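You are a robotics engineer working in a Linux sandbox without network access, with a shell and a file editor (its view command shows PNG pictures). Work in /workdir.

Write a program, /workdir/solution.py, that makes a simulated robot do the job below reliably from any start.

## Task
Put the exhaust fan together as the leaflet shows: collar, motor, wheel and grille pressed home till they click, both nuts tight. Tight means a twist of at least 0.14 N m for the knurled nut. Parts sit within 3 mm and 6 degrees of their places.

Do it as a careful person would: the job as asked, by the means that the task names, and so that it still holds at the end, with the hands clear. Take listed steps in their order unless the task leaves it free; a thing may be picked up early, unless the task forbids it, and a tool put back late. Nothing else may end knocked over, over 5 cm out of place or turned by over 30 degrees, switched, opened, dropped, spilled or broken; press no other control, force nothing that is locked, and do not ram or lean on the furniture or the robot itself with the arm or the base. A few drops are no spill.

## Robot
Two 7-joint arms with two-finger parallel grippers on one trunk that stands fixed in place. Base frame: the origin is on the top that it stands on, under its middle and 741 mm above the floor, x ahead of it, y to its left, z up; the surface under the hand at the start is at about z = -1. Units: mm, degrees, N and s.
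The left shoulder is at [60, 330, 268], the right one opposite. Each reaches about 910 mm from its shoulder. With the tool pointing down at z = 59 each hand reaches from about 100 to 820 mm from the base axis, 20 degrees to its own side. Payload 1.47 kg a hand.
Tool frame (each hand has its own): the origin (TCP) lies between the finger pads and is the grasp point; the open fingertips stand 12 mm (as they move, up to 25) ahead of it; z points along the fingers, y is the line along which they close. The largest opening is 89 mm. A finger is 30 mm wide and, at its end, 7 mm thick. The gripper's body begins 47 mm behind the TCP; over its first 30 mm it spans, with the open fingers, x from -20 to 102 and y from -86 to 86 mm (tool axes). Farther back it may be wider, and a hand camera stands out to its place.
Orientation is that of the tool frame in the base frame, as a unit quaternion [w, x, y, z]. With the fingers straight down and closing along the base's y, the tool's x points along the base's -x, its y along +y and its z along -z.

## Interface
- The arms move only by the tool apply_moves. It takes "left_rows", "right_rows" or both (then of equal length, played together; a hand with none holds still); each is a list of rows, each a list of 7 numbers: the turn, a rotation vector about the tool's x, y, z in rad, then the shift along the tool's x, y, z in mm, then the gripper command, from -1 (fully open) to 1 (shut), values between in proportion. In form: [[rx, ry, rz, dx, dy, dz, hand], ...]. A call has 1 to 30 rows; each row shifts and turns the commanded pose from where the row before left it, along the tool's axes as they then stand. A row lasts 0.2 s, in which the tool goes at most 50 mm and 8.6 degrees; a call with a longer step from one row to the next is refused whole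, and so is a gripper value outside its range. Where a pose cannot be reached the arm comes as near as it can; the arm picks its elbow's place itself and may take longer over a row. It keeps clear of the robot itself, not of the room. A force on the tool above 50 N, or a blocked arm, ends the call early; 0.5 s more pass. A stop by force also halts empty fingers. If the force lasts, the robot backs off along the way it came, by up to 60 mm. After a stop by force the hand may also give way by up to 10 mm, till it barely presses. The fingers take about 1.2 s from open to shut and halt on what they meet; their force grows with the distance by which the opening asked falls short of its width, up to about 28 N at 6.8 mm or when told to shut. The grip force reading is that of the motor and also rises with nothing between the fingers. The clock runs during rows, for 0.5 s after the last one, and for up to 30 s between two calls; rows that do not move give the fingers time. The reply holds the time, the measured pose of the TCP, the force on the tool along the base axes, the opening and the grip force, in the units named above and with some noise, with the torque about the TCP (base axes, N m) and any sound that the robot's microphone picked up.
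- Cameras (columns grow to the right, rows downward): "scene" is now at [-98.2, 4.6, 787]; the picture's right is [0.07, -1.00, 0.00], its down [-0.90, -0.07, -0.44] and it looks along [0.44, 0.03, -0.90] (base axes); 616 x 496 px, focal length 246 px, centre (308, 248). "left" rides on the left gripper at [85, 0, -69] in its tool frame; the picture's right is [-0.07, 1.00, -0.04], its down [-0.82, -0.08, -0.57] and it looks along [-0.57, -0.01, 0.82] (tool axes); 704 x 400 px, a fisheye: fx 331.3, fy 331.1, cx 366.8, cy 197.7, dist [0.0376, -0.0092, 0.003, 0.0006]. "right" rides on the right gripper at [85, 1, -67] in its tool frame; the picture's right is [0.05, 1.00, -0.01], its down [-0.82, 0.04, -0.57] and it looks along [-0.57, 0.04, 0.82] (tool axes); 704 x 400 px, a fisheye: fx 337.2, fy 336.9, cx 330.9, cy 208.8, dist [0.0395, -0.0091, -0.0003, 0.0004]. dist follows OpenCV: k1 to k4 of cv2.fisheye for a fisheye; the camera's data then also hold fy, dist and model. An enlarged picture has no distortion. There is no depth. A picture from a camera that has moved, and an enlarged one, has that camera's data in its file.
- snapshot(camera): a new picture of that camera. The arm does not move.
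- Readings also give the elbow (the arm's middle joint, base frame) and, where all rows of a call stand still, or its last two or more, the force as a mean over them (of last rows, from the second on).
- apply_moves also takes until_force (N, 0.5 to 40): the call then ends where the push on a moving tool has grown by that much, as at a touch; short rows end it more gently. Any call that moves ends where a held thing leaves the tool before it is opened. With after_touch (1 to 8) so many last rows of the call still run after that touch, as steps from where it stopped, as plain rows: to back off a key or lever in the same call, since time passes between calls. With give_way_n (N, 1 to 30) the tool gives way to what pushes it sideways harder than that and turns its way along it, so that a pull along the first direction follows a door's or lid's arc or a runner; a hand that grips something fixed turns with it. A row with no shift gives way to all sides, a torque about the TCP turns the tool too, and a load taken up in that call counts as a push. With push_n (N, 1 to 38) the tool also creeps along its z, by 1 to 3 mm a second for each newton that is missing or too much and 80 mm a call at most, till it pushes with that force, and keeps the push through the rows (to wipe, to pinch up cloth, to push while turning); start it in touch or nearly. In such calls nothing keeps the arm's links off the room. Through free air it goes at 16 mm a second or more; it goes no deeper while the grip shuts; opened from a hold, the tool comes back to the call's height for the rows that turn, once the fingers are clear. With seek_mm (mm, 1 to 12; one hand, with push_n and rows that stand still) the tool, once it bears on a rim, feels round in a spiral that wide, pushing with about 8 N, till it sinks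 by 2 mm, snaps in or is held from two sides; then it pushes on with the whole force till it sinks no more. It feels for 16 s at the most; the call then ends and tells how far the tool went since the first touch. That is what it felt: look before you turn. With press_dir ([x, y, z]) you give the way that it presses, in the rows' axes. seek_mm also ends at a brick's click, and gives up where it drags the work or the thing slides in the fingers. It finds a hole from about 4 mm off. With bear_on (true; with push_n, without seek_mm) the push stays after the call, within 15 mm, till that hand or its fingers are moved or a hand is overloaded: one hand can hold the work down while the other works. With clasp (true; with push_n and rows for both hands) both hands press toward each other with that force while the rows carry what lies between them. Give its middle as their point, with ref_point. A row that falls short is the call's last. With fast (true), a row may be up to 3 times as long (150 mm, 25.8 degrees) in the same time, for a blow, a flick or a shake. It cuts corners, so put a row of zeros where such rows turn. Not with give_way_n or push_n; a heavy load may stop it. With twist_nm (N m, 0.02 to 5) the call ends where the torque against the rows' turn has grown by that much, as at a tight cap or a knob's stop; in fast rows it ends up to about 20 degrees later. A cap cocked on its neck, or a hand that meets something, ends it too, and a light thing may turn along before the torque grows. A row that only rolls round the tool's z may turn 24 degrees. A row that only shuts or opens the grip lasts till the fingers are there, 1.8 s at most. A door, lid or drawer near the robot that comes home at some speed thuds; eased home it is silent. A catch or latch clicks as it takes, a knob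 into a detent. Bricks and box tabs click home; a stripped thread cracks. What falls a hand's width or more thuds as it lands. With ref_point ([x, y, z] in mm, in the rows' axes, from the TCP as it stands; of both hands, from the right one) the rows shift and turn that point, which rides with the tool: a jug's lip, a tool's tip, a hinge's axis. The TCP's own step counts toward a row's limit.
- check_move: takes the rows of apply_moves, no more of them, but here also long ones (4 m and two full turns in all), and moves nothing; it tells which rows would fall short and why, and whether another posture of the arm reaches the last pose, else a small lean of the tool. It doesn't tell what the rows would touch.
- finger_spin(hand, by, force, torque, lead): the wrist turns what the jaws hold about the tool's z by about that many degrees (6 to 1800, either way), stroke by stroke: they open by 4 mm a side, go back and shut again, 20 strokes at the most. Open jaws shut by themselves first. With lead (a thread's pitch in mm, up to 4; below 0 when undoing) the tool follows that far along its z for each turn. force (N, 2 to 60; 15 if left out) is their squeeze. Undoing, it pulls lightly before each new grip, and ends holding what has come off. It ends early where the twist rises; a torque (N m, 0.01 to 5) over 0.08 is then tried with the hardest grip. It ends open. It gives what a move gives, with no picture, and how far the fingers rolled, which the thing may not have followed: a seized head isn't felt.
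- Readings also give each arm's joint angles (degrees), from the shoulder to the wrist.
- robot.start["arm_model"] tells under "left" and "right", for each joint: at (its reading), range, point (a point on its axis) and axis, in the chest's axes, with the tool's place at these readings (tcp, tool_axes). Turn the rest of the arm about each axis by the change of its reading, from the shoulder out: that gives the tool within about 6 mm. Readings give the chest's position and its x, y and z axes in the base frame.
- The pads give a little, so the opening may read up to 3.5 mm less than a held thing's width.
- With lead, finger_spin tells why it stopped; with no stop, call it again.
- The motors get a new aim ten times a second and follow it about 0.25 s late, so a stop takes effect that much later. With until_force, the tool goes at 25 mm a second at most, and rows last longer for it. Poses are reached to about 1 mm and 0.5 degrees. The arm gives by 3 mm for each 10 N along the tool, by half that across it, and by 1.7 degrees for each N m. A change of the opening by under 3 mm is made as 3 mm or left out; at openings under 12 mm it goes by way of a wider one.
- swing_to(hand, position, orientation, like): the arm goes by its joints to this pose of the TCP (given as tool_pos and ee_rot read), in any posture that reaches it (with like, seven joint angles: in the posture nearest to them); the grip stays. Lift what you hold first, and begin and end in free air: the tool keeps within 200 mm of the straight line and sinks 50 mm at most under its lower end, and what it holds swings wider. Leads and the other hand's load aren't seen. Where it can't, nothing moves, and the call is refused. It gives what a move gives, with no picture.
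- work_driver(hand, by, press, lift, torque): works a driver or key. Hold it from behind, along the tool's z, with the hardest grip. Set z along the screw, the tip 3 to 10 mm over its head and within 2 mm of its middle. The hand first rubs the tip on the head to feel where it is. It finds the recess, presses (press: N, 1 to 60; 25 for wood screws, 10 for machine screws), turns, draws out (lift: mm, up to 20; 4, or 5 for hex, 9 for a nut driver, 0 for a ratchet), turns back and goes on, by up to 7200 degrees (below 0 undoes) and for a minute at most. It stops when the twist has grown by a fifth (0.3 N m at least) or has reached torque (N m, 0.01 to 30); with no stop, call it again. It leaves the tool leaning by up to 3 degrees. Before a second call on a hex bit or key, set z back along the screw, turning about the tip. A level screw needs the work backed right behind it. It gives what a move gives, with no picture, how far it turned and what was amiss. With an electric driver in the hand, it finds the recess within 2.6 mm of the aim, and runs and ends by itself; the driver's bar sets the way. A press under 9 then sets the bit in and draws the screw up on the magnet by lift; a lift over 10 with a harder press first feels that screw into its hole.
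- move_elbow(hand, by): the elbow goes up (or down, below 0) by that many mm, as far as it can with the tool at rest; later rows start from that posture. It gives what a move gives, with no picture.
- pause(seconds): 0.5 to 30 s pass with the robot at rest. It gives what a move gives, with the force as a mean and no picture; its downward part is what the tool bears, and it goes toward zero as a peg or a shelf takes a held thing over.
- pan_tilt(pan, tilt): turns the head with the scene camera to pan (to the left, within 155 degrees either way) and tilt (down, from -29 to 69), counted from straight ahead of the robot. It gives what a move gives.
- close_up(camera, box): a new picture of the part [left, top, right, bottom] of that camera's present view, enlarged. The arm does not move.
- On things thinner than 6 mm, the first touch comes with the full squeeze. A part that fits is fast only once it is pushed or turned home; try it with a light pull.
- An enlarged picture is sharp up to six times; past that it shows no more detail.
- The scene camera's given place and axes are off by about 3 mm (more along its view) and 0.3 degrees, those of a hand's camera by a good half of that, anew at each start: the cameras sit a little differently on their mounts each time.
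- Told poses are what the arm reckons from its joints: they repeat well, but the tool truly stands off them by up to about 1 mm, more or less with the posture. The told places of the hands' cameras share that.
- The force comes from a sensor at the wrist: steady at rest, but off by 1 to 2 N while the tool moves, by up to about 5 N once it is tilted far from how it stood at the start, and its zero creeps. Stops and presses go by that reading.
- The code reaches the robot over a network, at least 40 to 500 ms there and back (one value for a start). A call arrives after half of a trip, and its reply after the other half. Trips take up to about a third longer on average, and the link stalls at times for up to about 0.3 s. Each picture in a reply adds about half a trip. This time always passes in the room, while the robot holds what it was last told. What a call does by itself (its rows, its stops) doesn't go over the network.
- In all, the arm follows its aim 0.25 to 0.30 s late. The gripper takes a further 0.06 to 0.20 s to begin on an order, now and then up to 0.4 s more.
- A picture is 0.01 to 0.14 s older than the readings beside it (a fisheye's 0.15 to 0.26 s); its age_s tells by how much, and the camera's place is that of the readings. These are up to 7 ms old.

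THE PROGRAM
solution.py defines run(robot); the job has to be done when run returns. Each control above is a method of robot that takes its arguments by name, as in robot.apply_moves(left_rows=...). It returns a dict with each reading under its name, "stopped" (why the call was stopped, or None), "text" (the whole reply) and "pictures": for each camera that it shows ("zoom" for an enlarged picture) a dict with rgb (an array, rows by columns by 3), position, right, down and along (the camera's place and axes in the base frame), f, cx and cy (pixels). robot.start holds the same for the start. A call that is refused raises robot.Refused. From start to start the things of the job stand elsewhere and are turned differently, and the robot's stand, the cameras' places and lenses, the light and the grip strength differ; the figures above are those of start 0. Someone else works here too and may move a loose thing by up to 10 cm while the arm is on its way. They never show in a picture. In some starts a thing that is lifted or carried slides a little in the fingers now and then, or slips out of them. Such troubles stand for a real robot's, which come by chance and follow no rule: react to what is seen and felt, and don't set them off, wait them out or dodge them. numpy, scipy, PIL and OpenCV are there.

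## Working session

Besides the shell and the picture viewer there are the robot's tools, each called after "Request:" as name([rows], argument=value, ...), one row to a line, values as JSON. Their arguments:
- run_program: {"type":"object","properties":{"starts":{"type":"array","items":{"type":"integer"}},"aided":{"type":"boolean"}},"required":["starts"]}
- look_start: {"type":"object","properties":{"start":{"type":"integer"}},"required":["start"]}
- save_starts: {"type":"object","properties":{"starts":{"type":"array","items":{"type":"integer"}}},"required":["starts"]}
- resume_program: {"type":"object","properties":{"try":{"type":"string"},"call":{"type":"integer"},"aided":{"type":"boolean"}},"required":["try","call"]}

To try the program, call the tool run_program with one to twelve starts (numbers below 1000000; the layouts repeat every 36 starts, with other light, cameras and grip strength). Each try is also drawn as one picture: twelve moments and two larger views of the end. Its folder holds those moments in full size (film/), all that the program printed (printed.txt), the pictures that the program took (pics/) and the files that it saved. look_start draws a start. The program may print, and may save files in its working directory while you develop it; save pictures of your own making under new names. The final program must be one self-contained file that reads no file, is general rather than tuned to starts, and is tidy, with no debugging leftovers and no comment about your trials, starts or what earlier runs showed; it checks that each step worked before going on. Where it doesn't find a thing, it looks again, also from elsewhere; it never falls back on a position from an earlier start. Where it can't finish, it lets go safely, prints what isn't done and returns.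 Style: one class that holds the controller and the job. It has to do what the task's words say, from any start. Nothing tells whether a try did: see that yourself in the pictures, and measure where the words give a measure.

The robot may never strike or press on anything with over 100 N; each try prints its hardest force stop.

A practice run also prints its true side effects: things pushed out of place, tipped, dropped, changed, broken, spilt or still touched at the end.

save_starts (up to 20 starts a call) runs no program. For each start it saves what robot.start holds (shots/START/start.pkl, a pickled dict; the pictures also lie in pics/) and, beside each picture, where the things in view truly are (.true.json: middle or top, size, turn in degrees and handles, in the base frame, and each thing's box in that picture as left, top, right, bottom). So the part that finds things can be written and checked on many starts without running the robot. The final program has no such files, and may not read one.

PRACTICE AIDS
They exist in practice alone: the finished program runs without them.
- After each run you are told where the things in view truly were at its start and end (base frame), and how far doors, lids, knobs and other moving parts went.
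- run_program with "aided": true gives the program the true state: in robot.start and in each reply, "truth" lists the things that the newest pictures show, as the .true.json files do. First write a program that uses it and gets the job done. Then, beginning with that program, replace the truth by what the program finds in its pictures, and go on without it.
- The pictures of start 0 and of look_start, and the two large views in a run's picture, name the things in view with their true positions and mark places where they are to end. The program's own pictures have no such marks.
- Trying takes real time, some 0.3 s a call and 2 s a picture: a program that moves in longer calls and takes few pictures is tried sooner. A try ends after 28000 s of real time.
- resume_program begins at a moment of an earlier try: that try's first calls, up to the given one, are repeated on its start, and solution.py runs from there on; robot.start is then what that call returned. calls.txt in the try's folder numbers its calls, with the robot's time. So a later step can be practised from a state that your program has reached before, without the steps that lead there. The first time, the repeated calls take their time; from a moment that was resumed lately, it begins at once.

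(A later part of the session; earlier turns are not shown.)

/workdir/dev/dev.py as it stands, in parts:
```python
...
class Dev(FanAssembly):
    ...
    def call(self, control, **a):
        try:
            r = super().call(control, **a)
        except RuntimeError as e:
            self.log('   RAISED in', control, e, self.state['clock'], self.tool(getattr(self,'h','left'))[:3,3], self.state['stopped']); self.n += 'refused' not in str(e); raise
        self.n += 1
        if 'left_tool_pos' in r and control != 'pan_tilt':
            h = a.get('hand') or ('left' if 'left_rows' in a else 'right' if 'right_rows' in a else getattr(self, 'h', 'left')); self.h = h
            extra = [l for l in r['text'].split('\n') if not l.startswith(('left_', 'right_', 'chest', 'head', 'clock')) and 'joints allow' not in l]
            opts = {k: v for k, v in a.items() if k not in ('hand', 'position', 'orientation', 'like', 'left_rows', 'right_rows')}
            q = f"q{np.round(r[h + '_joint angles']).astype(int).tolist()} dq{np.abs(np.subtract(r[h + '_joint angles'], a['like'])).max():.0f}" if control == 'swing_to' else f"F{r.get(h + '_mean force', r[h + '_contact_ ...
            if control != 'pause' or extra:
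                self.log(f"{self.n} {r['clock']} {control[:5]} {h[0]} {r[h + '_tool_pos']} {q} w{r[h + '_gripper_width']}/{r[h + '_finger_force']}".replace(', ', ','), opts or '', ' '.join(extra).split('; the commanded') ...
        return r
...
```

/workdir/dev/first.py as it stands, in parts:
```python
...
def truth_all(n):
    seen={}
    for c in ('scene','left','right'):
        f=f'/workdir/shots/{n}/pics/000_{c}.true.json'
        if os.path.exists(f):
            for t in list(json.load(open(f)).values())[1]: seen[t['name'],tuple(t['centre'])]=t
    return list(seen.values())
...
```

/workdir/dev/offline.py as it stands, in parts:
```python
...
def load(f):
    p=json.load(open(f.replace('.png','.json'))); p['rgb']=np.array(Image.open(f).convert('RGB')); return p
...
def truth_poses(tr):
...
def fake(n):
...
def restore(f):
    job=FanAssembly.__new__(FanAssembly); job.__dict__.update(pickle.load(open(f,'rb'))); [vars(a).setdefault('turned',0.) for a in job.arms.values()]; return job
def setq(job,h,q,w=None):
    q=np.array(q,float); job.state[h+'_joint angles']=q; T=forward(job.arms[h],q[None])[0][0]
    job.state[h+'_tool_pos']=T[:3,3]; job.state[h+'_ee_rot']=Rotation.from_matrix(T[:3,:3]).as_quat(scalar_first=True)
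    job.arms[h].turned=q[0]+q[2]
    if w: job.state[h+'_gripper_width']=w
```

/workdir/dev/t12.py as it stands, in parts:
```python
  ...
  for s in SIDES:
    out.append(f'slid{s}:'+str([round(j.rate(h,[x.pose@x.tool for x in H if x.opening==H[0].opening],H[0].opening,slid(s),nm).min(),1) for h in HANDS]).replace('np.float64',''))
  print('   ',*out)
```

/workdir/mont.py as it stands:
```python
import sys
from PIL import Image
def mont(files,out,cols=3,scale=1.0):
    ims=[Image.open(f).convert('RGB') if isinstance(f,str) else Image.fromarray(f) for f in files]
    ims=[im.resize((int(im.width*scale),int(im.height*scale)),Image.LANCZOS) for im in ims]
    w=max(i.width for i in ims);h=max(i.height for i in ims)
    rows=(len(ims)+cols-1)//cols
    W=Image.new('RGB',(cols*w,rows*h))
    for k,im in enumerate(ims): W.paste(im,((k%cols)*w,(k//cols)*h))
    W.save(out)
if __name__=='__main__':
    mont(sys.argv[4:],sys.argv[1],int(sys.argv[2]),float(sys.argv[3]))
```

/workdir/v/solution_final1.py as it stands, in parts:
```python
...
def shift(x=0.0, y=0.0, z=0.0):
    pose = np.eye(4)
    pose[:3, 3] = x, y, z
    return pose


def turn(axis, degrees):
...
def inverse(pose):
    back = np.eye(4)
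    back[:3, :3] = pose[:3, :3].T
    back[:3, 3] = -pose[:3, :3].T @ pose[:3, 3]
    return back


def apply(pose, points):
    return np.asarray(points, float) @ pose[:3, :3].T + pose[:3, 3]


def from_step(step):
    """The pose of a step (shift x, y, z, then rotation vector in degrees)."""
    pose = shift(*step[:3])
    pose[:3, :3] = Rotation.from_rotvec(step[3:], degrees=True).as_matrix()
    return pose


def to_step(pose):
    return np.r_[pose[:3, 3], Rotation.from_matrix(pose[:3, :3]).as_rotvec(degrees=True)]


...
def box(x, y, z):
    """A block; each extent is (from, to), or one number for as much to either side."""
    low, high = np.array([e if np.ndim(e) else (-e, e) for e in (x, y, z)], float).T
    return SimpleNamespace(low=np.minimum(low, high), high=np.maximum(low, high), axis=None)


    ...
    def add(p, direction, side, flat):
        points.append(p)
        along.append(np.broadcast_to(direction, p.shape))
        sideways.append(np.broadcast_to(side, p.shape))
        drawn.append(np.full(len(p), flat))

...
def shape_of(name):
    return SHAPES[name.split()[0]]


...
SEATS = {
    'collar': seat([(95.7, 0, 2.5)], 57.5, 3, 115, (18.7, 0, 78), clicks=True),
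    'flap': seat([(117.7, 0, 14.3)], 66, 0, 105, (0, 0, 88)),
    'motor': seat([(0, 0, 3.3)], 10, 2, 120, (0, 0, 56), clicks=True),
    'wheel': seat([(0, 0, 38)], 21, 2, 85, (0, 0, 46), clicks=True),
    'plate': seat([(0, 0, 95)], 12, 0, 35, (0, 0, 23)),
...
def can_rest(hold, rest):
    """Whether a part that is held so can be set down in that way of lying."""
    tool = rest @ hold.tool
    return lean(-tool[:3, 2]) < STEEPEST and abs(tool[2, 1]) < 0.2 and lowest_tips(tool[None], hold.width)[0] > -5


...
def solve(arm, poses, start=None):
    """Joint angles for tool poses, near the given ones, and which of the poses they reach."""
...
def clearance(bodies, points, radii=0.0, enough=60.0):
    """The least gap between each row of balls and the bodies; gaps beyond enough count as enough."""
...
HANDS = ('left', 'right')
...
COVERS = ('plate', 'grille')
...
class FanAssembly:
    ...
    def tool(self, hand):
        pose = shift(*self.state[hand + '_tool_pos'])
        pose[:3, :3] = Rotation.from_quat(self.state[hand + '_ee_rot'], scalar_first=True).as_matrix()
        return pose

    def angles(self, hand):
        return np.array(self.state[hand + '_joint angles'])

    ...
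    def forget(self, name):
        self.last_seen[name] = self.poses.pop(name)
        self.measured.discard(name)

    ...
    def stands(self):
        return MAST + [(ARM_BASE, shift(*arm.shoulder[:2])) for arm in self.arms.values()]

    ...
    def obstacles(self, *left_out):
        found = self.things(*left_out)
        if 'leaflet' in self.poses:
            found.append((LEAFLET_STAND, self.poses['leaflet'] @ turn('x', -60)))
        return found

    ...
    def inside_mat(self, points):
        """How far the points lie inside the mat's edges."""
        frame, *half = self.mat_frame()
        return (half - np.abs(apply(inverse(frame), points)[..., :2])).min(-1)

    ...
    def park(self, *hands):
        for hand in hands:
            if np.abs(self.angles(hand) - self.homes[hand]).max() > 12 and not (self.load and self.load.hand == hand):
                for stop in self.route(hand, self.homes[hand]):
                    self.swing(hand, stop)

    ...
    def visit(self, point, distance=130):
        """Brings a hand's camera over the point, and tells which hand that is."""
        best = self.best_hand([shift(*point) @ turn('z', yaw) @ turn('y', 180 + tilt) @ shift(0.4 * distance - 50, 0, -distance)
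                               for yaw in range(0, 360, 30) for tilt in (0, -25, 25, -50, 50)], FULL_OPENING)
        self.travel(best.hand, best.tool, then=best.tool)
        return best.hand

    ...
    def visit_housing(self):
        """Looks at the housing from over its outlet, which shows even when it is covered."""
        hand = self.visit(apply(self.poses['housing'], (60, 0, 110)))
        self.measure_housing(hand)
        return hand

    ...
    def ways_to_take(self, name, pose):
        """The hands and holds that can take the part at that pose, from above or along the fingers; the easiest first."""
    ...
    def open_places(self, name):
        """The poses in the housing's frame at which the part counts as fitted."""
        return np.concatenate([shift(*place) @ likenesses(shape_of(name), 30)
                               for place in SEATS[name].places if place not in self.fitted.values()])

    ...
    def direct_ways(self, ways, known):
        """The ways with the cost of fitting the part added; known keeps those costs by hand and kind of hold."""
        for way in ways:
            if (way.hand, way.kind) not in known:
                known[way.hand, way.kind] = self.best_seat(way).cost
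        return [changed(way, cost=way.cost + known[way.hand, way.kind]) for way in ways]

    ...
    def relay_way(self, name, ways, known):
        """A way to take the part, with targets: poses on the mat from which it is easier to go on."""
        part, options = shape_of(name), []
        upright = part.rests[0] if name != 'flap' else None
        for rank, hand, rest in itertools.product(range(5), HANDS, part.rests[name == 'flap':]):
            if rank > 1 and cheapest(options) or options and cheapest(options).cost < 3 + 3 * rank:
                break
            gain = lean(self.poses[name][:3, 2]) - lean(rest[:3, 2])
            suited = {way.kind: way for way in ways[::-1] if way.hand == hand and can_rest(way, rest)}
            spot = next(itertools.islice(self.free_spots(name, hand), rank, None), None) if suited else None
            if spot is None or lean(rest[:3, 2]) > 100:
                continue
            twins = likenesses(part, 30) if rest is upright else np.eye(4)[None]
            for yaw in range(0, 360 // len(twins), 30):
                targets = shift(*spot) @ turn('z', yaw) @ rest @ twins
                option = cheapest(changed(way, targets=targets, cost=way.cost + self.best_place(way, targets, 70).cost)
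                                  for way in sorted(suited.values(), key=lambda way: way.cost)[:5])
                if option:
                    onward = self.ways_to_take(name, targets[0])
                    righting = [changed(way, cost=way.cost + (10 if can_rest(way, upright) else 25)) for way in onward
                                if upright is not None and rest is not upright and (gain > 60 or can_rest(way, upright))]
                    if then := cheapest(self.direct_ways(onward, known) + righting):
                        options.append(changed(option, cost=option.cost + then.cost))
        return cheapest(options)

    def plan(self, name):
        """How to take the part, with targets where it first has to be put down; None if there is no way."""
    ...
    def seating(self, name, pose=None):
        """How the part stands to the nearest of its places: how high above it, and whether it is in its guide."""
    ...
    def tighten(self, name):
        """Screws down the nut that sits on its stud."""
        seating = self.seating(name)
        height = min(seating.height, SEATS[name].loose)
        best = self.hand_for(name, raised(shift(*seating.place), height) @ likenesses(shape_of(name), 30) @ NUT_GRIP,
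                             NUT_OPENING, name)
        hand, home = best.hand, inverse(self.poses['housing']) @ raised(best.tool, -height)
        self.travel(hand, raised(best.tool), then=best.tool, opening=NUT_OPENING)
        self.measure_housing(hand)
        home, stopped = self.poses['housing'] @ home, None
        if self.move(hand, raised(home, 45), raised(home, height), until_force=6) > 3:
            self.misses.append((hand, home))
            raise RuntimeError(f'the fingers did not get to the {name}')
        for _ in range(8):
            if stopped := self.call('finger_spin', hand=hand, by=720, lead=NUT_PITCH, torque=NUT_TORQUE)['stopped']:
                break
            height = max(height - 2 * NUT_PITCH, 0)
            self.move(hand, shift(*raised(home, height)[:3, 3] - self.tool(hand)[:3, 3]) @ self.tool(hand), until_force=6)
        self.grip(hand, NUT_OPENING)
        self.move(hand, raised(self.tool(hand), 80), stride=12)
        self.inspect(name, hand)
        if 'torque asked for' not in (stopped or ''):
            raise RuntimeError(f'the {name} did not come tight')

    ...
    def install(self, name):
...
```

```bash
cd /workdir && cat > dev/t17.py <<'E'
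from dev.offline import *
job=restore('runs/046_start145/state_093_collar_1.pkl')
name='collar'
ways,known=job.ways_to_take(name,job.poses[name]),{}
d=job.direct_ways(ways,known)
print('actual',[(w.hand,w.kind[0],int(w.kind[1]),round(w0.cost,1),round(w.cost,1)) for w,w0 in zip(d,ways)])
r=job.relay_way(name,ways,known)
print(r.cost,to_step(inverse(job.poses[name])@r.targets[0]))
ways=job.ways_to_take(name,r.targets[0]); d=job.direct_ways(ways,known)
print('target',[(w.hand,w.kind[0],int(w.kind[1]),round(w0.cost,1),round(w.cost,1)) for w,w0 in zip(d,ways)])
print(job.misses)
E
python3 -m dev.t17 | sed 's/np.float64//g'; python3 mont.py v/m.png 3 0.7 runs/046_start152/o00[5-9]_*.jpg runs/046_start152/o010*; ./lg 046_start152 190 | grep -v "search\|cpu" | sed -n '/collar_1/,/flap_0/p'
```

```text
actual [('right', 40, 0, (0.5), (inf)), ('left', 40, 0, (0.6), (inf)), ('right', 39, 0, (0.6), (inf)), ('right', 41, 0, (0.6), (inf)), ('left', 39, 0, (0.7), (inf)), ('left', 41, 0, (0.8), (inf)), ('left', 36, 0, (0.8), (inf)), ('right', 67, 0, (1.0), (inf)), ('right', 42, 0, (1.1), (inf)), ('left', 67, 0, (1.1), (inf)), ('left', 55, 0, (1.1), (inf)), ('right', 66, 0, (1.1), (inf)), ('right', 68, 0, (1.1), (inf)), ('left', 66, 0, (1.1), (inf)), ('right', 38, 0, (1.3), (inf)), ('left', 38, 0, (1.3), (inf)), ('left', 56, 0, (1.3), (inf)), ('left', 68, 0, (1.3), (inf)), ('left', 37, 0, (1.3), (inf)), ('left', 42, 0, (1.4), (inf)), ('left', 92, 0, (1.5), (inf)), ('right', 105, 0, (1.5), (inf)), ('right', 92, 0, (1.5), (inf)), ('left', 79, 0, (1.5), (inf)), ('left', 91, 0, (1.6), (inf)), ('left', 78, 0, (1.6), (inf)), ('right', 104, 0, (1.6), (inf)), ('right', 91, 0, (1.6), (inf)), ('right', 106, 0, (1.7), (inf)), ('right', 93, 0, (1.7), (inf)), ('left', 93, 0, (1.7), (inf)), ('left',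 80, 0, (1.7), (inf)), ('left', 105, 0, (1.7), (inf)), ('right', 118, 0, (1.7), (inf)), ('right', 79, 0, (1.7), (inf)), ('left', 118, 0, (1.7), (inf)), ('left', 104, 0, (1.8), (inf)), ('left', 117, 0, (1.8), (inf)), ('right', 117, 0, (1.8), (inf)), ('right', 78, 0, (1.8), (inf)), ('left', 54, 0, (1.8), (inf)), ('right', 119, 0, (1.9), (inf)), ('left', 57, 0, (1.9), (inf)), ('right', 80, 0, (1.9), (inf)), ('right', 170, 0, (2.0), (inf)), ('right', 103, 0, (2.1), (inf)), ('right', 107, 0, (2.1), (inf)), ('right', 94, 0, (2.1), (inf)), ('left', 65, 0, (2.1), (inf)), ('left', 139, 0, (2.1), (inf)), ('left', 103, 0, (2.1), (inf)), ('left', 94, 0, (2.2), (inf)), ('left', 81, 0, (2.2), (inf)), ('right', 139, 0, (2.2), (inf)), ('left', 106, 0, (2.3), (inf)), ('right', 153, 0, (2.4), (inf)), ('left', 119, 0, (2.4), (inf)), ('right', 120, 0, (2.5), (inf)), ('right', 81, 0, (2.5), (inf)), ('left', 77, 0, (2.5), (inf)), ('right', 77, 0, (2.6), (inf)), ('left', 35, 0, (2.7), (inf)), ('left', 116, 0, (2.8), (inf)), ('right', 116, 0, (2.8), (inf)), ('left', 102, 0, (2.8), (inf)), ('right', 95, 0, (2.9), (inf)), ('left', 82, 0, (2.9), (inf)), ('right', 108, 0, (2.9), (inf)), ('left', 95, 0, (3.1), (inf)), ('right', 154, 0, (3.1), (inf)), ('left', 90, 0, (3.2), (inf)), ('right', 90, 0, (3.2), (inf)), ('right', 115, 0, (3.6), (inf)), ('left', 138, 0, (3.7), (inf)), ('right', 138, 0, (3.7), (inf)), ('left', 115, 0, (3.8), (inf)), ('left', 107, 0, (3.8), (inf)), ('right', 69, 0, (3.8), (inf)), ('left', 140, 0, (3.9), (inf)), ('right', 191, 0, (3.9), (inf)), ('left', 120, 0, (4.0), (inf)), ('right', 140, 0, (4.0), (inf)), ('left', 69, 0, (4.0), (inf)), ('left', 76, 0, (4.1), (inf)), ('right', 76, 0, (4.2), (inf)), ('left', 169, 0, (4.3), (inf)), ('right', 169, 0, (4.4), (inf)), ('right', 152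, 0, (4.4), (inf)), ('left', 58, 0, (4.7), (inf)), ('left', 121, 0, (5.4), (inf)), ('left', 108, 0, (5.4), (inf)), ('left', 53, 0, (6.1), (inf)), ('left', 83, 0, (6.1), (inf)), ('left', 83, 0, (6.1), (inf)), ('left', 122, 0, (6.7), (inf)), ('right', 53, 0, (11.3), (inf))]
11.563482067808458 [0. 0. 0. 0. 0. 0.]
target [('right', 40, 0, (0.5), (inf)), ('left', 40, 0, (0.6), (inf)), ('right', 39, 0, (0.6), (inf)), ('right', 41, 0, (0.6), (inf)), ('left', 39, 0, (0.7), (inf)), ('left', 41, 0, (0.8), (inf)), ('left', 36, 0, (0.8), (inf)), ('right', 67, 0, (1.0), (inf)), ('right', 42, 0, (1.1), (inf)), ('left', 67, 0, (1.1), (inf)), ('left', 55, 0, (1.1), (inf)), ('right', 66, 0, (1.1), (inf)), ('right', 68, 0, (1.1), (inf)), ('left', 66, 0, (1.1), (inf)), ('right', 38, 0, (1.3), (inf)), ('left', 38, 0, (1.3), (inf)), ('left', 56, 0, (1.3), (inf)), ('left', 68, 0, (1.3), (inf)), ('left', 37, 0, (1.3), (inf)), ('left', 42, 0, (1.4), (inf)), ('left', 92, 0, (1.5), (inf)), ('right', 105, 0, (1.5), (inf)), ('right', 92, 0, (1.5), (inf)), ('left', 79, 0, (1.5), (inf)), ('left', 91, 0, (1.6), (inf)), ('left', 78, 0, (1.6), (inf)), ('right', 104, 0, (1.6), (inf)), ('right', 91, 0, (1.6), (inf)), ('right', 106, 0, (1.7), (inf)), ('right', 93, 0, (1.7), (inf)), ('left', 93, 0, (1.7), (inf)), ('left', 80, 0, (1.7), (inf)), ('left', 105, 0, (1.7), (inf)), ('right', 118, 0, (1.7), (inf)), ('right', 79, 0, (1.7), (inf)), ('left', 118, 0, (1.7), (inf)), ('left', 104, 0, (1.8), (inf)), ('left', 117, 0, (1.8), (inf)), ('right', 117, 0, (1.8), (inf)), ('right', 78, 0, (1.8), (inf)), ('left', 54, 0, (1.8), (inf)), ('right', 119, 0, (1.9), (inf)), ('left', 57, 0, (1.9), (inf)), ('right', 80, 0, (1.9), (inf)), ('right', 170, 0, (2.0), (inf)), ('right', 103, 0, (2.1), (inf)), ('right', 107, 0, (2.1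), (inf)), ('right', 94, 0, (2.1), (inf)), ('left', 65, 0, (2.1), (inf)), ('left', 139, 0, (2.1), (inf)), ('left', 103, 0, (2.1), (inf)), ('left', 94, 0, (2.2), (inf)), ('left', 81, 0, (2.2), (inf)), ('right', 139, 0, (2.2), (inf)), ('left', 106, 0, (2.3), (inf)), ('right', 153, 0, (2.4), (inf)), ('left', 119, 0, (2.4), (inf)), ('right', 120, 0, (2.5), (inf)), ('right', 81, 0, (2.5), (inf)), ('left', 77, 0, (2.5), (inf)), ('right', 77, 0, (2.6), (inf)), ('left', 35, 0, (2.7), (inf)), ('left', 116, 0, (2.8), (inf)), ('right', 116, 0, (2.8), (inf)), ('left', 102, 0, (2.8), (inf)), ('right', 95, 0, (2.9), (inf)), ('left', 82, 0, (2.9), (inf)), ('right', 108, 0, (2.9), (inf)), ('left', 95, 0, (3.1), (inf)), ('right', 154, 0, (3.1), (inf)), ('left', 90, 0, (3.2), (inf)), ('right', 90, 0, (3.2), (inf)), ('right', 115, 0, (3.6), (inf)), ('left', 138, 0, (3.7), (inf)), ('right', 138, 0, (3.7), (inf)), ('left', 115, 0, (3.8), (inf)), ('left', 107, 0, (3.8), (inf)), ('right', 69, 0, (3.8), (inf)), ('left', 140, 0, (3.9), (inf)), ('right', 191, 0, (3.9), (inf)), ('left', 120, 0, (4.0), (inf)), ('right', 140, 0, (4.0), (inf)), ('left', 69, 0, (4.0), (inf)), ('left', 76, 0, (4.1), (inf)), ('right', 76, 0, (4.2), (inf)), ('left', 169, 0, (4.3), (inf)), ('right', 169, 0, (4.4), (inf)), ('right', 152, 0, (4.4), (inf)), ('left', 58, 0, (4.7), (inf)), ('left', 121, 0, (5.4), (inf)), ('left', 108, 0, (5.4), (inf)), ('left', 53, 0, (6.1), (inf)), ('left', 83, 0, (6.1), (inf)), ('left', 83, 0, (6.1), (inf)), ('left', 122, 0, (6.7), (inf)), ('right', 53, 0, (11.3), (inf))]
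[]
== state 50 collar_1
 load collar 0.25/0.90 [332.24 86.95 108.72] d [-2.11 0.21 0.14 0.02 0.61 0.03] o006_collar.jpg
 TROUBLE the collar sits askew in the fingers
 load collar 0.33/0.95 [161.27 49.48 45.8 ] d [-32.61 -0.07 4.67 -0.08 7.1 -0.03] o007_collar.jpg
64 144.1 apply l [193.5,-7.4,47.8] F[0.0,-0.3,0.7] w78.0/27.4 uf3 TOUCH
== state 66 collar_2
 measure housing 0.77/0.92 [346.68 183.15 -8.82] d [ 3.9 2.11 0.22 -0.06 -0.03 -0.29] o008_housing.jpg
 PLAN collar right 7.6 (19, np.int64(0)) 0.6 False
 measure collar 0.68/1.00 [159.15 52.28 -8.83] d [ 2.15 0.12 0. 0.01 0. -0.44] o009_collar.jpg
 load collar 0.75/0.84 [332.26 83.34 108.43] d [ 0.78 0.46 -0.51 0.11 -0.06 -0.04] o010_collar.jpg
 measure housing 0.78/0.62 [347. 184.29 -8.7 ] d [-1.17 0.14 0.12 -0.03 0.01 -0.13] o011_housing.jpg
 load collar 0.75/0.83 [332.32 86.34 65.59] d [-0.49 -0.12 0.47 -0.04 0.17 0.08] o012_collar.jpg
97 201.4 apply r [326.8,48.8,155.7] F[0.7,0.0,-0.6] w8.8/28.0 {'until_force': 3.5} TOUCH
98 203.4 apply r [327.0,49.0,136.1] F[0.59,0.13,-0.6] w8.8/27.7 {'push_n': 8, 'give_way_n': 2}
99 205.4 apply r [327.0,48.5,117.1] F[0.65,0.15,-0.56] w8.8/28.6 {'push_n': 8, 'give_way_n': 2}
100 207.4 apply r [327.1,49.2,102.2] F[-0.16,-0.91,2.13] w8.8/28.1 {'push_n': 8, 'give_way_n': 2}
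 left [-0.87 0.82 1.65 0.08 0.08 -0.16]
 measure housing 0.82/0.68 [347.36 184.42 -8.65] d [-0.19 0.34 0.05 -0. 0.01 0.03] o013_housing.jpg
 measure collar 0.75/0.87 [333.69 90.37 -4.3 ] d [ 0.01 -0.06 0.3 0.12 0.2 -0.02] o014_collar.jpg
 measure housing 0.81/0.68 [347.31 184.61 -8.69] d [-0.18 -0.08 -0.04 -0. 0.01 0.01] o015_housing.jpg
112 225.9 apply r [330.3,72.1,97.6] F[0.7,-0.2,0.5] w0.0/21.4 uf5 TOUCH
113 227.9 apply r [330.8,73.0,97.0] F[-0.19,-1.52,7.36] w0.0/21.9 {'push_n': 8, 'give_way_n': 2}
114 229.9 apply r [330.7,72.8,96.9] F[-0.63,-1.55,12.08] w0.0/21.9 {'push_n': 13, 'give_way_n': 2}
115 231.9 apply r [330.6,72.8,96.8] F[-0.79,-2.12,17.15] w0.0/22.3 {'push_n': 18, 'give_way_n': 2}
116 234.0 apply r [330.8,72.4,96.6] F[-0.76,-1.91,22.62] w0.0/22.1 {'push_n': 24, 'give_way_n': 2}
117 236.0 apply r [330.4,72.2,96.0] F[-0.89,-1.65,28.1] w0.0/22.3 {'push_n': 30, 'give_way_n': 2} heard: snap
 measure housing 0.80/0.62 [346.88 181.77 -8.67] d [ 2.88 -0.01 0.03 0.01 0.01 -0.45] o016_housing.jpg
 measure collar 0.63/0.85 [331.98 87.21 -5.96] d [ 2.9 -0.81 0.28 0.21 -0.32 -0.5 ] o017_collar.jpg
 REL collar 0.0 [ 0.02 -0.05 0.3 0.2 -0.32 -0.06]
== state 122 flap_0
```

View /workdir/v/m.png

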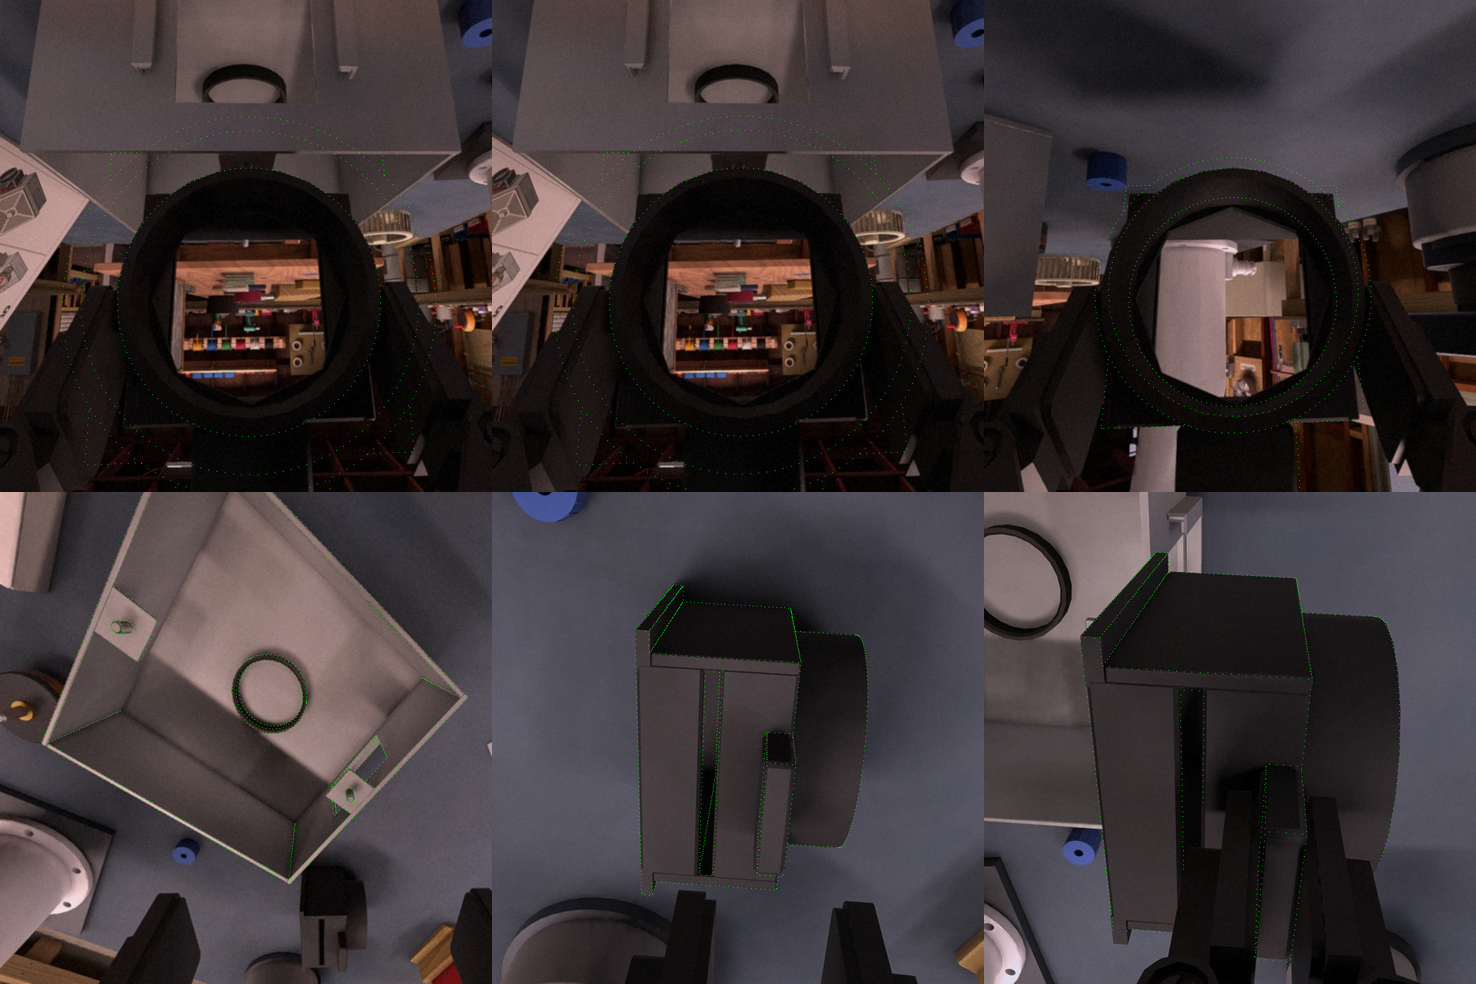

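```bash
cd /workdir && python3 - <<'E'
from dev.ed import *
sub(J,'''        upright = part.rests[0] if name != 'flap' else None
''','''        upright = part.rests[0] if name != 'flap' else None
        awkward = upright is not None and not any(can_rest(way, upright) for way in ways)
''')
sub(J,'''                                if upright is not None and rest is not upright and (gain > 60 or can_rest(way, upright))]''',
'''                                if awkward and rest is not upright and (gain > 60 or can_rest(way, upright))]''')
E
cat > dev/t17.py <<'E'
from dev.offline import *
job=restore('runs/046_start145/state_093_collar_1.pkl')
name='collar'
r=job.plan(name)
print(r.hand,r.kind,r.cost,r.targets[0])
job.poses[name]=r.targets[0]
r=job.plan(name)
print(r.hand,r.kind,r.cost,r.targets)
E
python3 -m dev.t17 | sed 's/np.float64//g'; grep -h "PLAN collar" runs/04[016]*/log.txt | awk '{print $4,$8,int($7/3)*3}' | sort | uniq -c;  ls dev; cat src/b_parts.py | sed -n 1,163p
```

```text
left (53, np.int64(0)) 14.676017537373102 [[  0.5    0.87   0.   432.15]
 [ -0.87   0.5    0.   101.5 ]
 [  0.     0.     1.    -4.79]
 [  0.     0.     0.     1.  ]]
left (19, np.int64(0)) 2.0211209629273936 None
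     29 7.6 False 0
      2 7.6 False 3
      1 7.6 False 6
      1 75.8 True 18
      3 75.8 True 9
      1 77.8 False 3
      3 77.8 False 6
      4 77.8 False 9
      4 77.8 True 12
     21 77.8 True 3
      6 77.8 True 6
     37 77.8 True 9
      1 78 True 12
      2 78 True 6
base0.py
cases.py
dev.py
ed.py
first.py
lib.py
lint.py
loads.py
m1.py
m2.py
m3.py
m4.py
m5.py
m6.py
measure.py
offline.py
pics.py
st1.py
strip.py
t1.py
t10.py
t11.py
t12.py
t13.py
t14.py
t15.py
t16.py
t17.py
t18.py
t19.py
t2.py
t20.py
t3.py
t4.py
t5.py
t6.py
t7.py
t8.py
t9.py
t_arm.py
t_mat.py
t_mem.py
t_plan.py
t_rest.py
t_route.py
t_survey.py
x1.py
x2.py
x3.py
x4.py
x5.py
x6.py
x7.py
x8.py
x9.py


# ---------------------------------------------------------------- the things of the job

def skin_points(solids, spacing):
    """Points all over the outside of the solids."""
    clouds = []
    for s in solids:
        ticks = [np.linspace(a, b, int(np.ceil((b - a) / spacing)) + 1) for a, b in zip(s.low, s.high)]
        grid = np.stack(np.meshgrid(*ticks), -1).reshape(-1, 3)
        grid = grid[((grid == s.low) | (grid == s.high)).any(1)]
        if s.axis is not None:
            radial = grid[:, s.across] - s.at
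            grid[:, s.across] = s.at + radial * s.outer / np.maximum(norm(radial), s.outer)[:, None]
        clouds.append(grid)
    return np.concatenate(clouds)


def shape(solids, spacing, repeat=360, rests=(), marks=(), hull=None, light=(-9, 9), warmth=(-9, 9), warmest=-9):
    """What a thing looks like and how it can lie.

    repeat is the turn about z after which it looks the same (0: round), rests are its other ways of
    lying, hull is the room it takes, light and warmth bound its log brightness and log red-to-blue
    ratio against the mat, and some spot of it reaches the warmth warmest.
    """
    hull = hull or solids
    skin = skin_points(hull, 6 * spacing)
    standing = []
    for rest in (np.eye(4), *rests):
        low, high = apply(rest, skin).min(0), apply(rest, skin).max(0)
        standing.append(shift(*-(low + high)[:2] / 2, -low[2]) @ rest)
    points, along = creases([*solids, *marks], spacing)
    middle = (skin.min(0) + skin.max(0)) / 2
    return SimpleNamespace(solids=solids, hull=hull, skin=skin, points=points, along=along, spacing=spacing,
                           repeat=repeat, rests=standing, middle=middle, radius=norm(skin - middle).max(),
                           light=light, warmth=warmth, warmest=warmest)


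SIDES = (-1, 1)
STUD = 79.0
SHAPES = {
    'housing': shape(
        [box(95, 95, (0, 3)), box((-95, -92), 95, (0, 95)), box((92, 95), 32, (0, 12)), box((92, 95), 32, (72, 95)),
         box((95, 103.5), 49, (0, 2.5)), tube(30.7, (3, 13), 27.3)]
        + [solid for s in SIDES for solid in (
            box(92, (92 * s, 95 * s), (0, 95)), box((92, 95), (32 * s, 95 * s), (0, 95)),
            box((95, 103.5), (45.7 * s, 49.1 * s), (0, 59)), box((100.2, 103.5), (40.5 * s, 45.7 * s), (0, 59)),
            box((68.2 * s, 92 * s), 12.9, (92, 95)), tube(3, (95, 106.5), at=(STUD * s, 0)))],
        3.0, light=(-1.0, 1.2), warmth=(0.0, 0.8)),
    'collar': shape(
        [box((0, 19.6), 38.9, (0, 78)), box((24.4, 46), 38.9, (0, 78)), box((19.6, 24.4), 34.8, (0, 4)),
         box((38.2, 45.8), 17.9, (78, 99.7)), tube(37.9, (46, 68), 34.3, at=(0, 39), axis=0)]
        + [solid for s in SIDES for solid in (
            box((19.6, 24.4), (34.8 * s, 38.9 * s), (0, 78)), box((0, 3.8), (38.9 * s, 45 * s), (0, 78)))],
        1.5, rests=[turn('y', -90), turn('y', 90), turn('y', -150)] + [turn('y', 6) @ turn('x', 90 * s) for s in SIDES],
        hull=[box((0, 46), 39, (0, 4)), box((0, 46), 39, (74, 78)), box((42, 46), 39, (0, 78)),
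              box((38.2, 45.8), 17.9, (78, 99.7)), tube(37.9, (46, 68), 34.3, at=(0, 39), axis=0)]
        + [solid for s in SIDES for solid in (
            box((0, 46), (35 * s, 39 * s), (0, 78)), box((0, 3.8), (39 * s, 45 * s), (0, 78)))],
        light=(-3, -0.1), warmth=(-0.1, 0.7)),
    'flap': shape(
        [box(1.5, 34, (0, 66)), box(4.8, 37.8, (66.2, 69.8)), box(3.8, 15.8, (69.8, 87.8))],
        1.5, 180, rests=[turn('y', 87)], marks=[box(1.5, (34 * s, 34 * s), (0, 0)) for s in SIDES] * 10, warmth=(0.6, 9)),
    'block': shape(
        [box(24.8, 39.8, (0, 8))] + [box((2.3 * s, 14 * s), 39.8, (8, 35.6)) for s in SIDES],
        2.0, 180, warmth=(0.4, 9)),
    'motor': shape(
        [tube(26.5, (0, 29)), tube(7, (30, 34)), tube(4, (34, 54.5))],
        1.0, 0, rests=[turn('y', 90), turn('y', 131)],
        marks=[tube(radius, (z, z)) for radius, z in ((26.8, 13.6), (26.8, 23.7), (25.6, 30), (2.5, 56))],
        light=(-2.5, 0.5), warmth=(0.05, 2.5), warmest=0.65),
    'wheel': shape(
        [tube(56, (0, 2)), tube(56, (37, 40), 47), tube(12, (2, 45.5))],
        2.0, 0, rests=[turn('y', 90), turn('y', 172)], hull=[tube(56, (0, 2)), tube(56, (0, 40), 45), tube(12, (2, 46))],
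        light=(-0.7, 1.5), warmth=(0.15, 1.2)),
    'plate': shape(
        [box(95, 95, (0, 2)), tube(45.8, (2, 7), 41.6), box(8, 44, (2, 7)), box(6.7, 19.7, (7, 22.4))],
        2.5, 180, marks=[tube(3.85, (2, 2), at=(STUD * s, 0)) for s in SIDES],
        light=(-0.4, 1.5), warmth=(0.03, 0.8)),
    'nut': shape(
        [tube(11.5, (0, 17), 4.0)],
        0.8, 0, rests=[turn('y', 90), turn('y', 180)], marks=[tube(3.3, (z, z)) for z in (1, 16)], warmth=(-9, -0.22)),
    'grille': shape(
        [box(99.8, 99.8, (0, 38)), tube(18, (38, 55))],
        3.0, 90, marks=[louvre for s in SIDES for c in range(32, 87, 9) for louvre in (
            box((c * s - 2, c * s + 2), c - 7, (38, 38)), box(c - 7, (c * s - 2, c * s + 2), (38, 38)))],
        light=(-0.2, 1.8), warmth=(0.03, 0.9)),
    'leaflet': shape(
        [box(210, (0, 297), (-4, 0))],
        6.0, rests=[turn('x', 60)],
        marks=[box(202, (v, v), (0, 0)) for v in (8, 95, 181, 268)] + [box(0, (8, 268), (0, 0))]
        + [box((101 * s, 101 * s), (95, 268), (0, 0)) for s in SIDES],
        light=(0.15, 1.8), warmth=(0.03, 0.9)),
}
LEAFLET_STAND = [box(212, (-2, 196), (0, 8))] + [box(212, (25 * i, 160), (0, 44 * i)) for i in range(1, 7)]
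# Turns after which a thing looks nearly the same.
LOOKALIKES = {'housing': [turn('z', angle) for angle in (90, 180, 270)],
              'collar': [shift(z=39) @ turn('x', angle) @ shift(z=-39) for angle in (90, 180, 270)]}


def shape_of(name):
    return SHAPES[name.split()[0]]


@functools.cache
def assembly(fitted):
    """The housing with the parts that are in it, each given as (name, place)."""
    housing = SHAPES['housing']
    added = [moved(solid, np.array(place)) for name, place in fitted for solid in shape_of(name).solids]
    hull = housing.solids + added + [box(95, 95, (0, 97))] * ('plate' in dict(fitted))
    return shape(housing.solids + added, housing.spacing, hull=hull, light=housing.light, warmth=housing.warmth)


def likenesses(part, step):
    """The turns that leave a part looking the same."""
    return np.array([turn('z', angle) for angle in range(0, 360, part.repeat or step)])


def seat(places, entry, loose, clear, top, clicks=False):
    """Where a part goes in the housing.

    Counted up from its place, it enters its guide at entry, comes to rest by itself at loose and may pass
    sideways at clear. top is its spot to press on.
    """
    return SimpleNamespace(places=places, entry=entry, loose=loose, clear=clear, top=top, clicks=clicks)


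NUT_SEAT = seat([(STUD * s, 0, 97) for s in SIDES], 10, 6, 40, (0, 0, 17))
SEATS = {
    'collar': seat([(95.7, 0, 2.5)], 57.5, 3, 115, (18.7, 0, 78), clicks=True),
    'flap': seat([(117.7, 0, 14.3)], 66, 0, 105, (0, 0, 88)),
    'motor': seat([(0, 0, 3.3)], 10, 2, 120, (0, 0, 56), clicks=True),
    'wheel': seat([(0, 0, 38)], 21, 2, 85, (0, 0, 46), clicks=True),
    'plate': seat([(0, 0, 95)], 12, 0, 35, (0, 0, 23)),
    'nut 1': NUT_SEAT,
    'nut 2': NUT_SEAT,
    'grille': seat([(0, 0, 89.5)], 7.5, 1.5, 50, (0, 0, 56), clicks=True),
}


def handle(point, width, cost=0.0, axis='z', angles=(0,)):
    """A place to grip: the jaws close through the point, along the part's y turned by one of the angles.

    The less firmly it holds the part, the higher its cost.
    """
    return SimpleNamespace(frames=[shift(*point) @ turn(axis, angle) for angle in angles], width=width, cost=cost)


HANDLES = {
    'collar': [handle((42, 0, 93), 7.6, angles=(90, 270)), handle((31, 0, 56), 77.8, 0.5, angles=(0, 180)),
               handle((26, 0, 22), 77.8, 1, angles=(0, 180)), handle((60, 0, 39), 75.8, 1.5, 'x', (45, 135, 225, 315))]
    + [handle((14, 24 * s, 39), 78, 1.5, 'x', (90, 270)) for s in SIDES]
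    + [handle((7, 0, 39 + 37 * s), 4, 9, 'x', (90, 270)) for s in SIDES]
    + [handle((2, 40 * s, z), 10, 9, angles=(0, 180)) for s in SIDES for z in (25, 53)]
    + [handle(apply(shift(z=39) @ turn('x', angle), (61, 35.5, 0)), 5, 9, 'x', (angle, angle + 180))
       for angle in range(0, 360, 90)],
    'flap': [handle((0, 0, 81), 7.6, angles=(90,)), handle((0, 0, 80), 31.6, 1), handle((0, 0, 68), 75.6, 2)],
    'motor': [handle((0, 0, 48), 8), handle((0, 0, 20), 53, 0.5)],
    'wheel': [handle((0, 0, 38), 24)],
    'plate': [handle((0, 0, 17.5), 13.4, angles=(90,)), handle((0, 0, 17.5), 39.4, 4)],
    'nut': [handle((0, 0, 11), 23), handle((0, 0, 12.5), 23, 0.5), handle((0, 0, 4.5), 23, 1)],
    'grille': [handle((0, 0, 48.5), 36, angles=range(0, 90, 15))],
}
```

```bash
cd /workdir && cat dev/t_plan.py; ls shots | wc -l; ls shots | sort -n | tr '\n' ' '; cat dev/t_route.py | head -60; df -h . | tail -1
```

```text
from dev.offline import *
for n in sys.argv[1:]:
    j,P,j.table=fake(int(n)); j.poses=P; out=[]; t0=time.time()
    if 'housing' not in P: print(n,'no housing'); continue
    for name in SEATS:
        s=''
        if name in P:
          try:
            for _ in range(4):
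                w=j.plan(name); s+=f"{w.hand[0]}{w.width:.0f}/{lean(-(w.pose@w.tool)[:3,2]):.0f}({w.cost:.0f})"
                if w.target is None: break
                P[name]=w.target; s+='>'
            P[name]=P['housing']@j.best_seat(w).pose
          except RuntimeError as e: s+='FAIL'+str(len(j.ways_to_take(name,[P[name]])))
        if name not in P or 'FAIL' in s: P[name]=P['housing']@j.open_places(name)[0]
        def stop(*a,**k): raise KeyError
        j.travel=stop
        try:
            if name[:3]=='nut': j.tighten(name)
            else: j.press(name)
        except KeyError: pass
        except RuntimeError: s+='!NOFASTEN'
        j.fitted[name]=j.seating(name).place; del P[name]; out.append(name[:2]+':'+s)
    print(n,*out,f'{time.time()-t0:.0f}s',flush=True)
76
0 1 2 3 4 5 6 7 8 9 10 11 12 13 14 15 16 17 18 19 20 21 22 23 24 25 26 27 28 29 30 31 32 33 34 35 36 37 38 39 40 41 42 43 44 45 46 47 48 49 50 51 52 53 54 55 56 57 58 59 60 61 62 63 64 65 66 67 68 69 70 71 86 94 122 130 from dev.offline import *
def ik(j,h,pose,then): return solve(j.arms[h],[pose],solve(j.arms[h],[then])[0])[0][0]
def rt(j,h,q,tag):
    t=time.time()
    bad=''
    try:
        R=[j.angles(h),*j.route(h,q)]; n=len(R)-1
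        if j.load:
            p=np.concatenate([np.linspace(a,b,20) for a,b in zip(R,R[1:])]); g=j.safe_ground(p); z=forward(j.arms[h],p)[0][:,2,3].max()
            if (g.min(0)<np.minimum(g[[0,-1]].min(0)-12,25)).any() or z>290: bad=f'{g.min(0).round()}z{z:.0f}'
    except RuntimeError: n='FAIL'
    setq(j,h,q); t=time.time()-t
    return f' {tag}{n}/{t:.0f}s{bad}' if n=='FAIL' or t>2.5 or bad else ''
for n in sys.argv[1:]:
    j,P,j.table=fake(int(n)); j.poses=P; out=[]; t0=time.time()
    if 'housing' not in P: continue
    for name in SEATS:
        s=''
        try:
            for _ in range(4):
                if name not in P: raise RuntimeError
                w=j.plan(name)
                if not w: raise RuntimeError
                h=w.hand; T=w.pose@w.tool
                s+=rt(j,h,ik(j,h,w.back(T),T),'in')
                q=j.angles(h); s+=rt(j,h,j.homes[h],'back'); setq(j,h,q,w.width); j.load=w
                if w.targets is None:
                    b=j.best_seat(w); end=P['housing']@b.pose; s+=rt(j,h,ik(j,h,raised(end@w.tool,SEATS[name].clear),raised(end@w.tool,b.height)),'carry')
                else:
                    end=j.best_place(w,w.targets,70).pose; s+=rt(j,h,ik(j,h,raised(end@w.tool,50),end@w.tool),'relay')
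                j.load=None; P[name]=end; s+=rt(j,h,j.homes[h],'home'); setq(j,h,j.homes[h],89)
                if w.targets is None: break
        except RuntimeError as e: s+=' NOPLAN'; P[name]=P['housing']@j.open_places(name)[0]
        j.fitted[name]=j.seating(name).place; del P[name]
        if s: out.append(name+':'+s)
    print(n,*out,f'({time.time()-t0:.0f}s)',flush=True)
/dev/vda        252G   15G   67G  18% /
```

Request:
save_starts(starts=[1000,1001,1002,1003,1004,1005,1006,1007,1008,1009,1010,1011,1012,1013,1014,1015,1016,1017,1018,1019])

```text
shots/1000: start.pkl, pics/000_scene.true.json, pics/000_right.true.json, pics/000_left.true.json
shots/1001: start.pkl, pics/000_scene.true.json, pics/000_right.true.json, pics/000_left.true.json
shots/1002: start.pkl, pics/000_scene.true.json, pics/000_right.true.json, pics/000_left.true.json
shots/1003: start.pkl, pics/000_scene.true.json, pics/000_right.true.json, pics/000_left.true.json
shots/1004: start.pkl, pics/000_scene.true.json, pics/000_right.true.json, pics/000_left.true.json
shots/1005: start.pkl, pics/000_scene.true.json, pics/000_right.true.json, pics/000_left.true.json
shots/1006: start.pkl, pics/000_scene.true.json, pics/000_right.true.json, pics/000_left.true.json
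shots/1007: start.pkl, pics/000_scene.true.json, pics/000_right.true.json, pics/000_left.true.json
shots/1008: start.pkl, pics/000_scene.true.json, pics/000_right.true.json, pics/000_left.true.json
shots/1009: start.pkl, pics/000_scene.true.json, pics/000_right.true.json, pics/000_left.true.json
shots/1010: start.pkl, pics/000_scene.true.json, pics/000_right.true.json, pics/000_left.true.json
shots/1011: start.pkl, pics/000_scene.true.json, pics/000_right.true.json, pics/000_left.true.json
shots/1012: start.pkl, pics/000_scene.true.json, pics/000_right.true.json, pics/000_left.true.json
shots/1013: start.pkl, pics/000_scene.true.json, pics/000_right.true.json, pics/000_left.true.json
shots/1014: start.pkl, pics/000_scene.true.json, pics/000_right.true.json, pics/000_left.true.json
shots/1015: start.pkl, pics/000_scene.true.json, pics/000_right.true.json, pics/000_left.true.json
shots/1016: start.pkl, pics/000_scene.true.json, pics/000_right.true.json, pics/000_left.true.json
shots/1017: start.pkl, pics/000_scene.true.json, pics/000_right.true.json, pics/000_left.true.json
shots/1018: start.pkl, pics/000_scene.true.json, pics/000_right.true.json, pics/000_left.true.json
shots/1019: start.pkl, pics/000_scene.true.json, pics/000_right.true.json, pics/000_left.true.json
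```

```bash
cd /workdir && cat > dev/t_sim.py <<'E'
"""kinematic dry run of the real control flow on true poses: python3 -m dev.t_sim DROP_P starts..."""
from dev.offline import *
import traceback,io,contextlib as cl
class Sim(FanAssembly):
    P=0
    def note(self,k,*a):
        if k=='PLAN': self.out.append(f'{a[0][0]}{a[1][0]}{a[4]:.0f}'+'>'*a[5])
        if k=='TROUBLE':
            self.out.append(f'[{a[0]}]' if 'slipped' not in str(a[0]) else '[drop]')
            if not isinstance(a[0],RuntimeError): self.out.append(traceback.format_exc()[-600:])
            self.bad+=1
            if self.bad==3: pickle.dump({k:v for k,v in vars(self).items() if k!='robot'},open(f'/workdir/v/sim_{self.id}.pkl','wb'))
            if self.bad>6: raise SystemExit
    def dump(self,tag):
        if tag.endswith('_0'): self.bad=0
    def sync(self):
        if self.load: self.poses[self.load.name]=self.tool(self.load.hand)@inverse(self.load.tool)
    def swing(self,h,q,pose=None,splits=2):
        setq(self,h,q); self.trails[h].append(q); self.sync()
        if self.load and self.load.name not in self.dropped and self.rng.random()<self.P:
            n=self.load.name; self.dropped.add(n); self.load=None; at=self.poses[n][:3,3]; self.forget(n); part=shape_of(n)
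            rests=part.rests[n=='flap':(2 if n=='wheel' else None)]
            for i in range(9999):
                p=shift(*at[:2]+self.rng.normal(size=2)*(60+i),self.table)@turn('z',self.rng.uniform(0,360))@rests[self.rng.integers(len(rests))]
                if self.inside_mat(p[:3,3])>20 and clearance(self.obstacles()+self.stands()+[([box(95,95,(0,95))],self.poses['housing'])],apply(p,part.skin)[None])[0]>0: break
            self.true[n]=p
            raise RuntimeError('slipped')
    def move(self,h,*poses,**o):
        for p in poses:
            q,ok=solve(self.arms[h],[p],self.angles(h)); setq(self,h,q[0])
        self.sync(); return 0
    def grip(self,h,o):
        self.openings[h]=o; self.state[h+'_gripper_width']=w=max(o,self.want); return w
    def pick(self,way):
        self.want=way.width
        try: super().pick(way)
        finally: self.want=0
    def put_down(self,poses):
        n=self.load.name; r=super().put_down(poses)
        if r: self.poses[n]=shift(*self.rng.normal(size=2),0)@self.poses[n]@from_step(np.r_[0,0,0,self.rng.normal(size=3)*.2])
        return r
    def call(self,c,**a): return {'stopped':'torque asked for'}
    def push_down(self,h,f): self.heard+='snap'
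    def look(self,*a,**k): return None
    def measure(self,n,*a,**k): self.measured.add(n)
    def measure_load(self): pass
    def measure_housing(self,h): self.measured.add('housing')
    def right_way_round(self,n,p,v): return p
    def inspect(self,n,hand=None):
        if n in COVERS: self.visit_housing()
        elif not hand: self.visit((*self.poses[n][:2,3],80))
        if hand: self.poses[n]=self.seating(n).pose
    def survey(self,*needed):
        self.park(*HANDS)
        for n in list(self.last_seen):
            if n not in self.poses and n not in self.fitted: self.poses[n]=self.true.pop(n,self.last_seen[n])
    def shove_housing(self,wall,d):
        self.true['housing']=shift(*-d*wall[:3,0])@self.poses['housing']; self.out.append(f'SHOVE{d}'); super().shove_housing(wall,d)
    def set_aside(self): self.out.append('ASIDE:'+self.load.name); super().set_aside()
    def nudge(self,n):
        self.out.append('NUDGE'); old=self.move; got=[]
        self.move=lambda h,*p,**o:(got.append(p),old(h,*p,**o))[1]
        try: super().nudge(n)
        finally: del self.move
        a,b=got[-2]; self.true[n]=b@inverse(a)@self.poses[n]
import dev.offline as O
O.fit=lambda *a,**k: SimpleNamespace(seen=1,score=1)
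Sim.P=float(sys.argv[1])
for n in sys.argv[2:]:
    j,P,table=fake(int(n)); j.__class__=Sim; j.table=table; j.id=n
    for c in ('left','right'):
        with cl.suppress(Exception):
            for k,p in truth_poses(list(json.load(open(f'/workdir/shots/{n}/pics/000_{c}.true.json')).values())[1])[0].items():
                if k[:3]!='nut': P.setdefault(k,p)
    if 'housing' not in P or not len(j.mat): print(n,'skip'); continue
    j.poses=P; j.out=[]; j.true={}; j.want=0; j.dropped=set(); j.rng=np.random.default_rng(int(n)); t0=time.time(); res='ok'
    try:
      with cl.redirect_stdout(io.StringIO()):
        for name in SEATS:
            if name in P: j.install(name)
            else: j.fitted[name]=tuple(j.open_places(name)[0][:3,3])
        j.park(*HANDS)
    except (SystemExit,RuntimeError) as e: res='FAIL '+str(e)
    print(n,res,*j.out,f'({time.time()-t0:.0f}s)',flush=True)
E
export OMP_NUM_THREADS=1; (python3 -m dev.t_sim 0 $(seq 1000 1004) > v/sim_a.txt 2>&1 & python3 -m dev.t_sim 0 $(seq 1005 1009) > v/sim_b.txt 2>&1; wait); cat v/sim_[ab].txt
```

```text
1000 ok ASIDE:nut 2 cr4> cr0 fr6 mr1 wl2 pr1 nl5 nl3 gl1 (62s)
1001 ok cr4> cr0 fr5 ml1 wl2 pl0 nr3 nr3 gr2 (35s)
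1002 ok cl9> cl5> cl0 fl5 mr1 wl3 pr1 nl3 nr3 gl1 (38s)
1003 ok cr4> cl0 fl6 ml1 wl3 pl0 nl3 nr3 gr7 (35s)
1004 ok cl10 fr6 ml3> mr1 wl2 pl0 nr4 nr4 gl1 (33s)
1005 ok cr6> cr0 fl5 mr1 wl2 pr0 nl3 nr6 SHOVE45 gl1 (67s)
1006 ok cl15> cl7 fl6 mr1 wl2 pl0 nl3 nl3 gr2 (48s)
1007 ok SHOVE45 cl5> cr1 fr5 mr2 wl2 pr2 nr3 nr3 gr4 (50s)
1008 ok cr5> cr1 fr6 mr1 wl2 pl0 nl3 nr3 gl1 (33s)
1009 ok SHOVE45 cl6> cl0 fr5 mr1 wr3 pr1 nl4 nl5 gl1 (211s)
```

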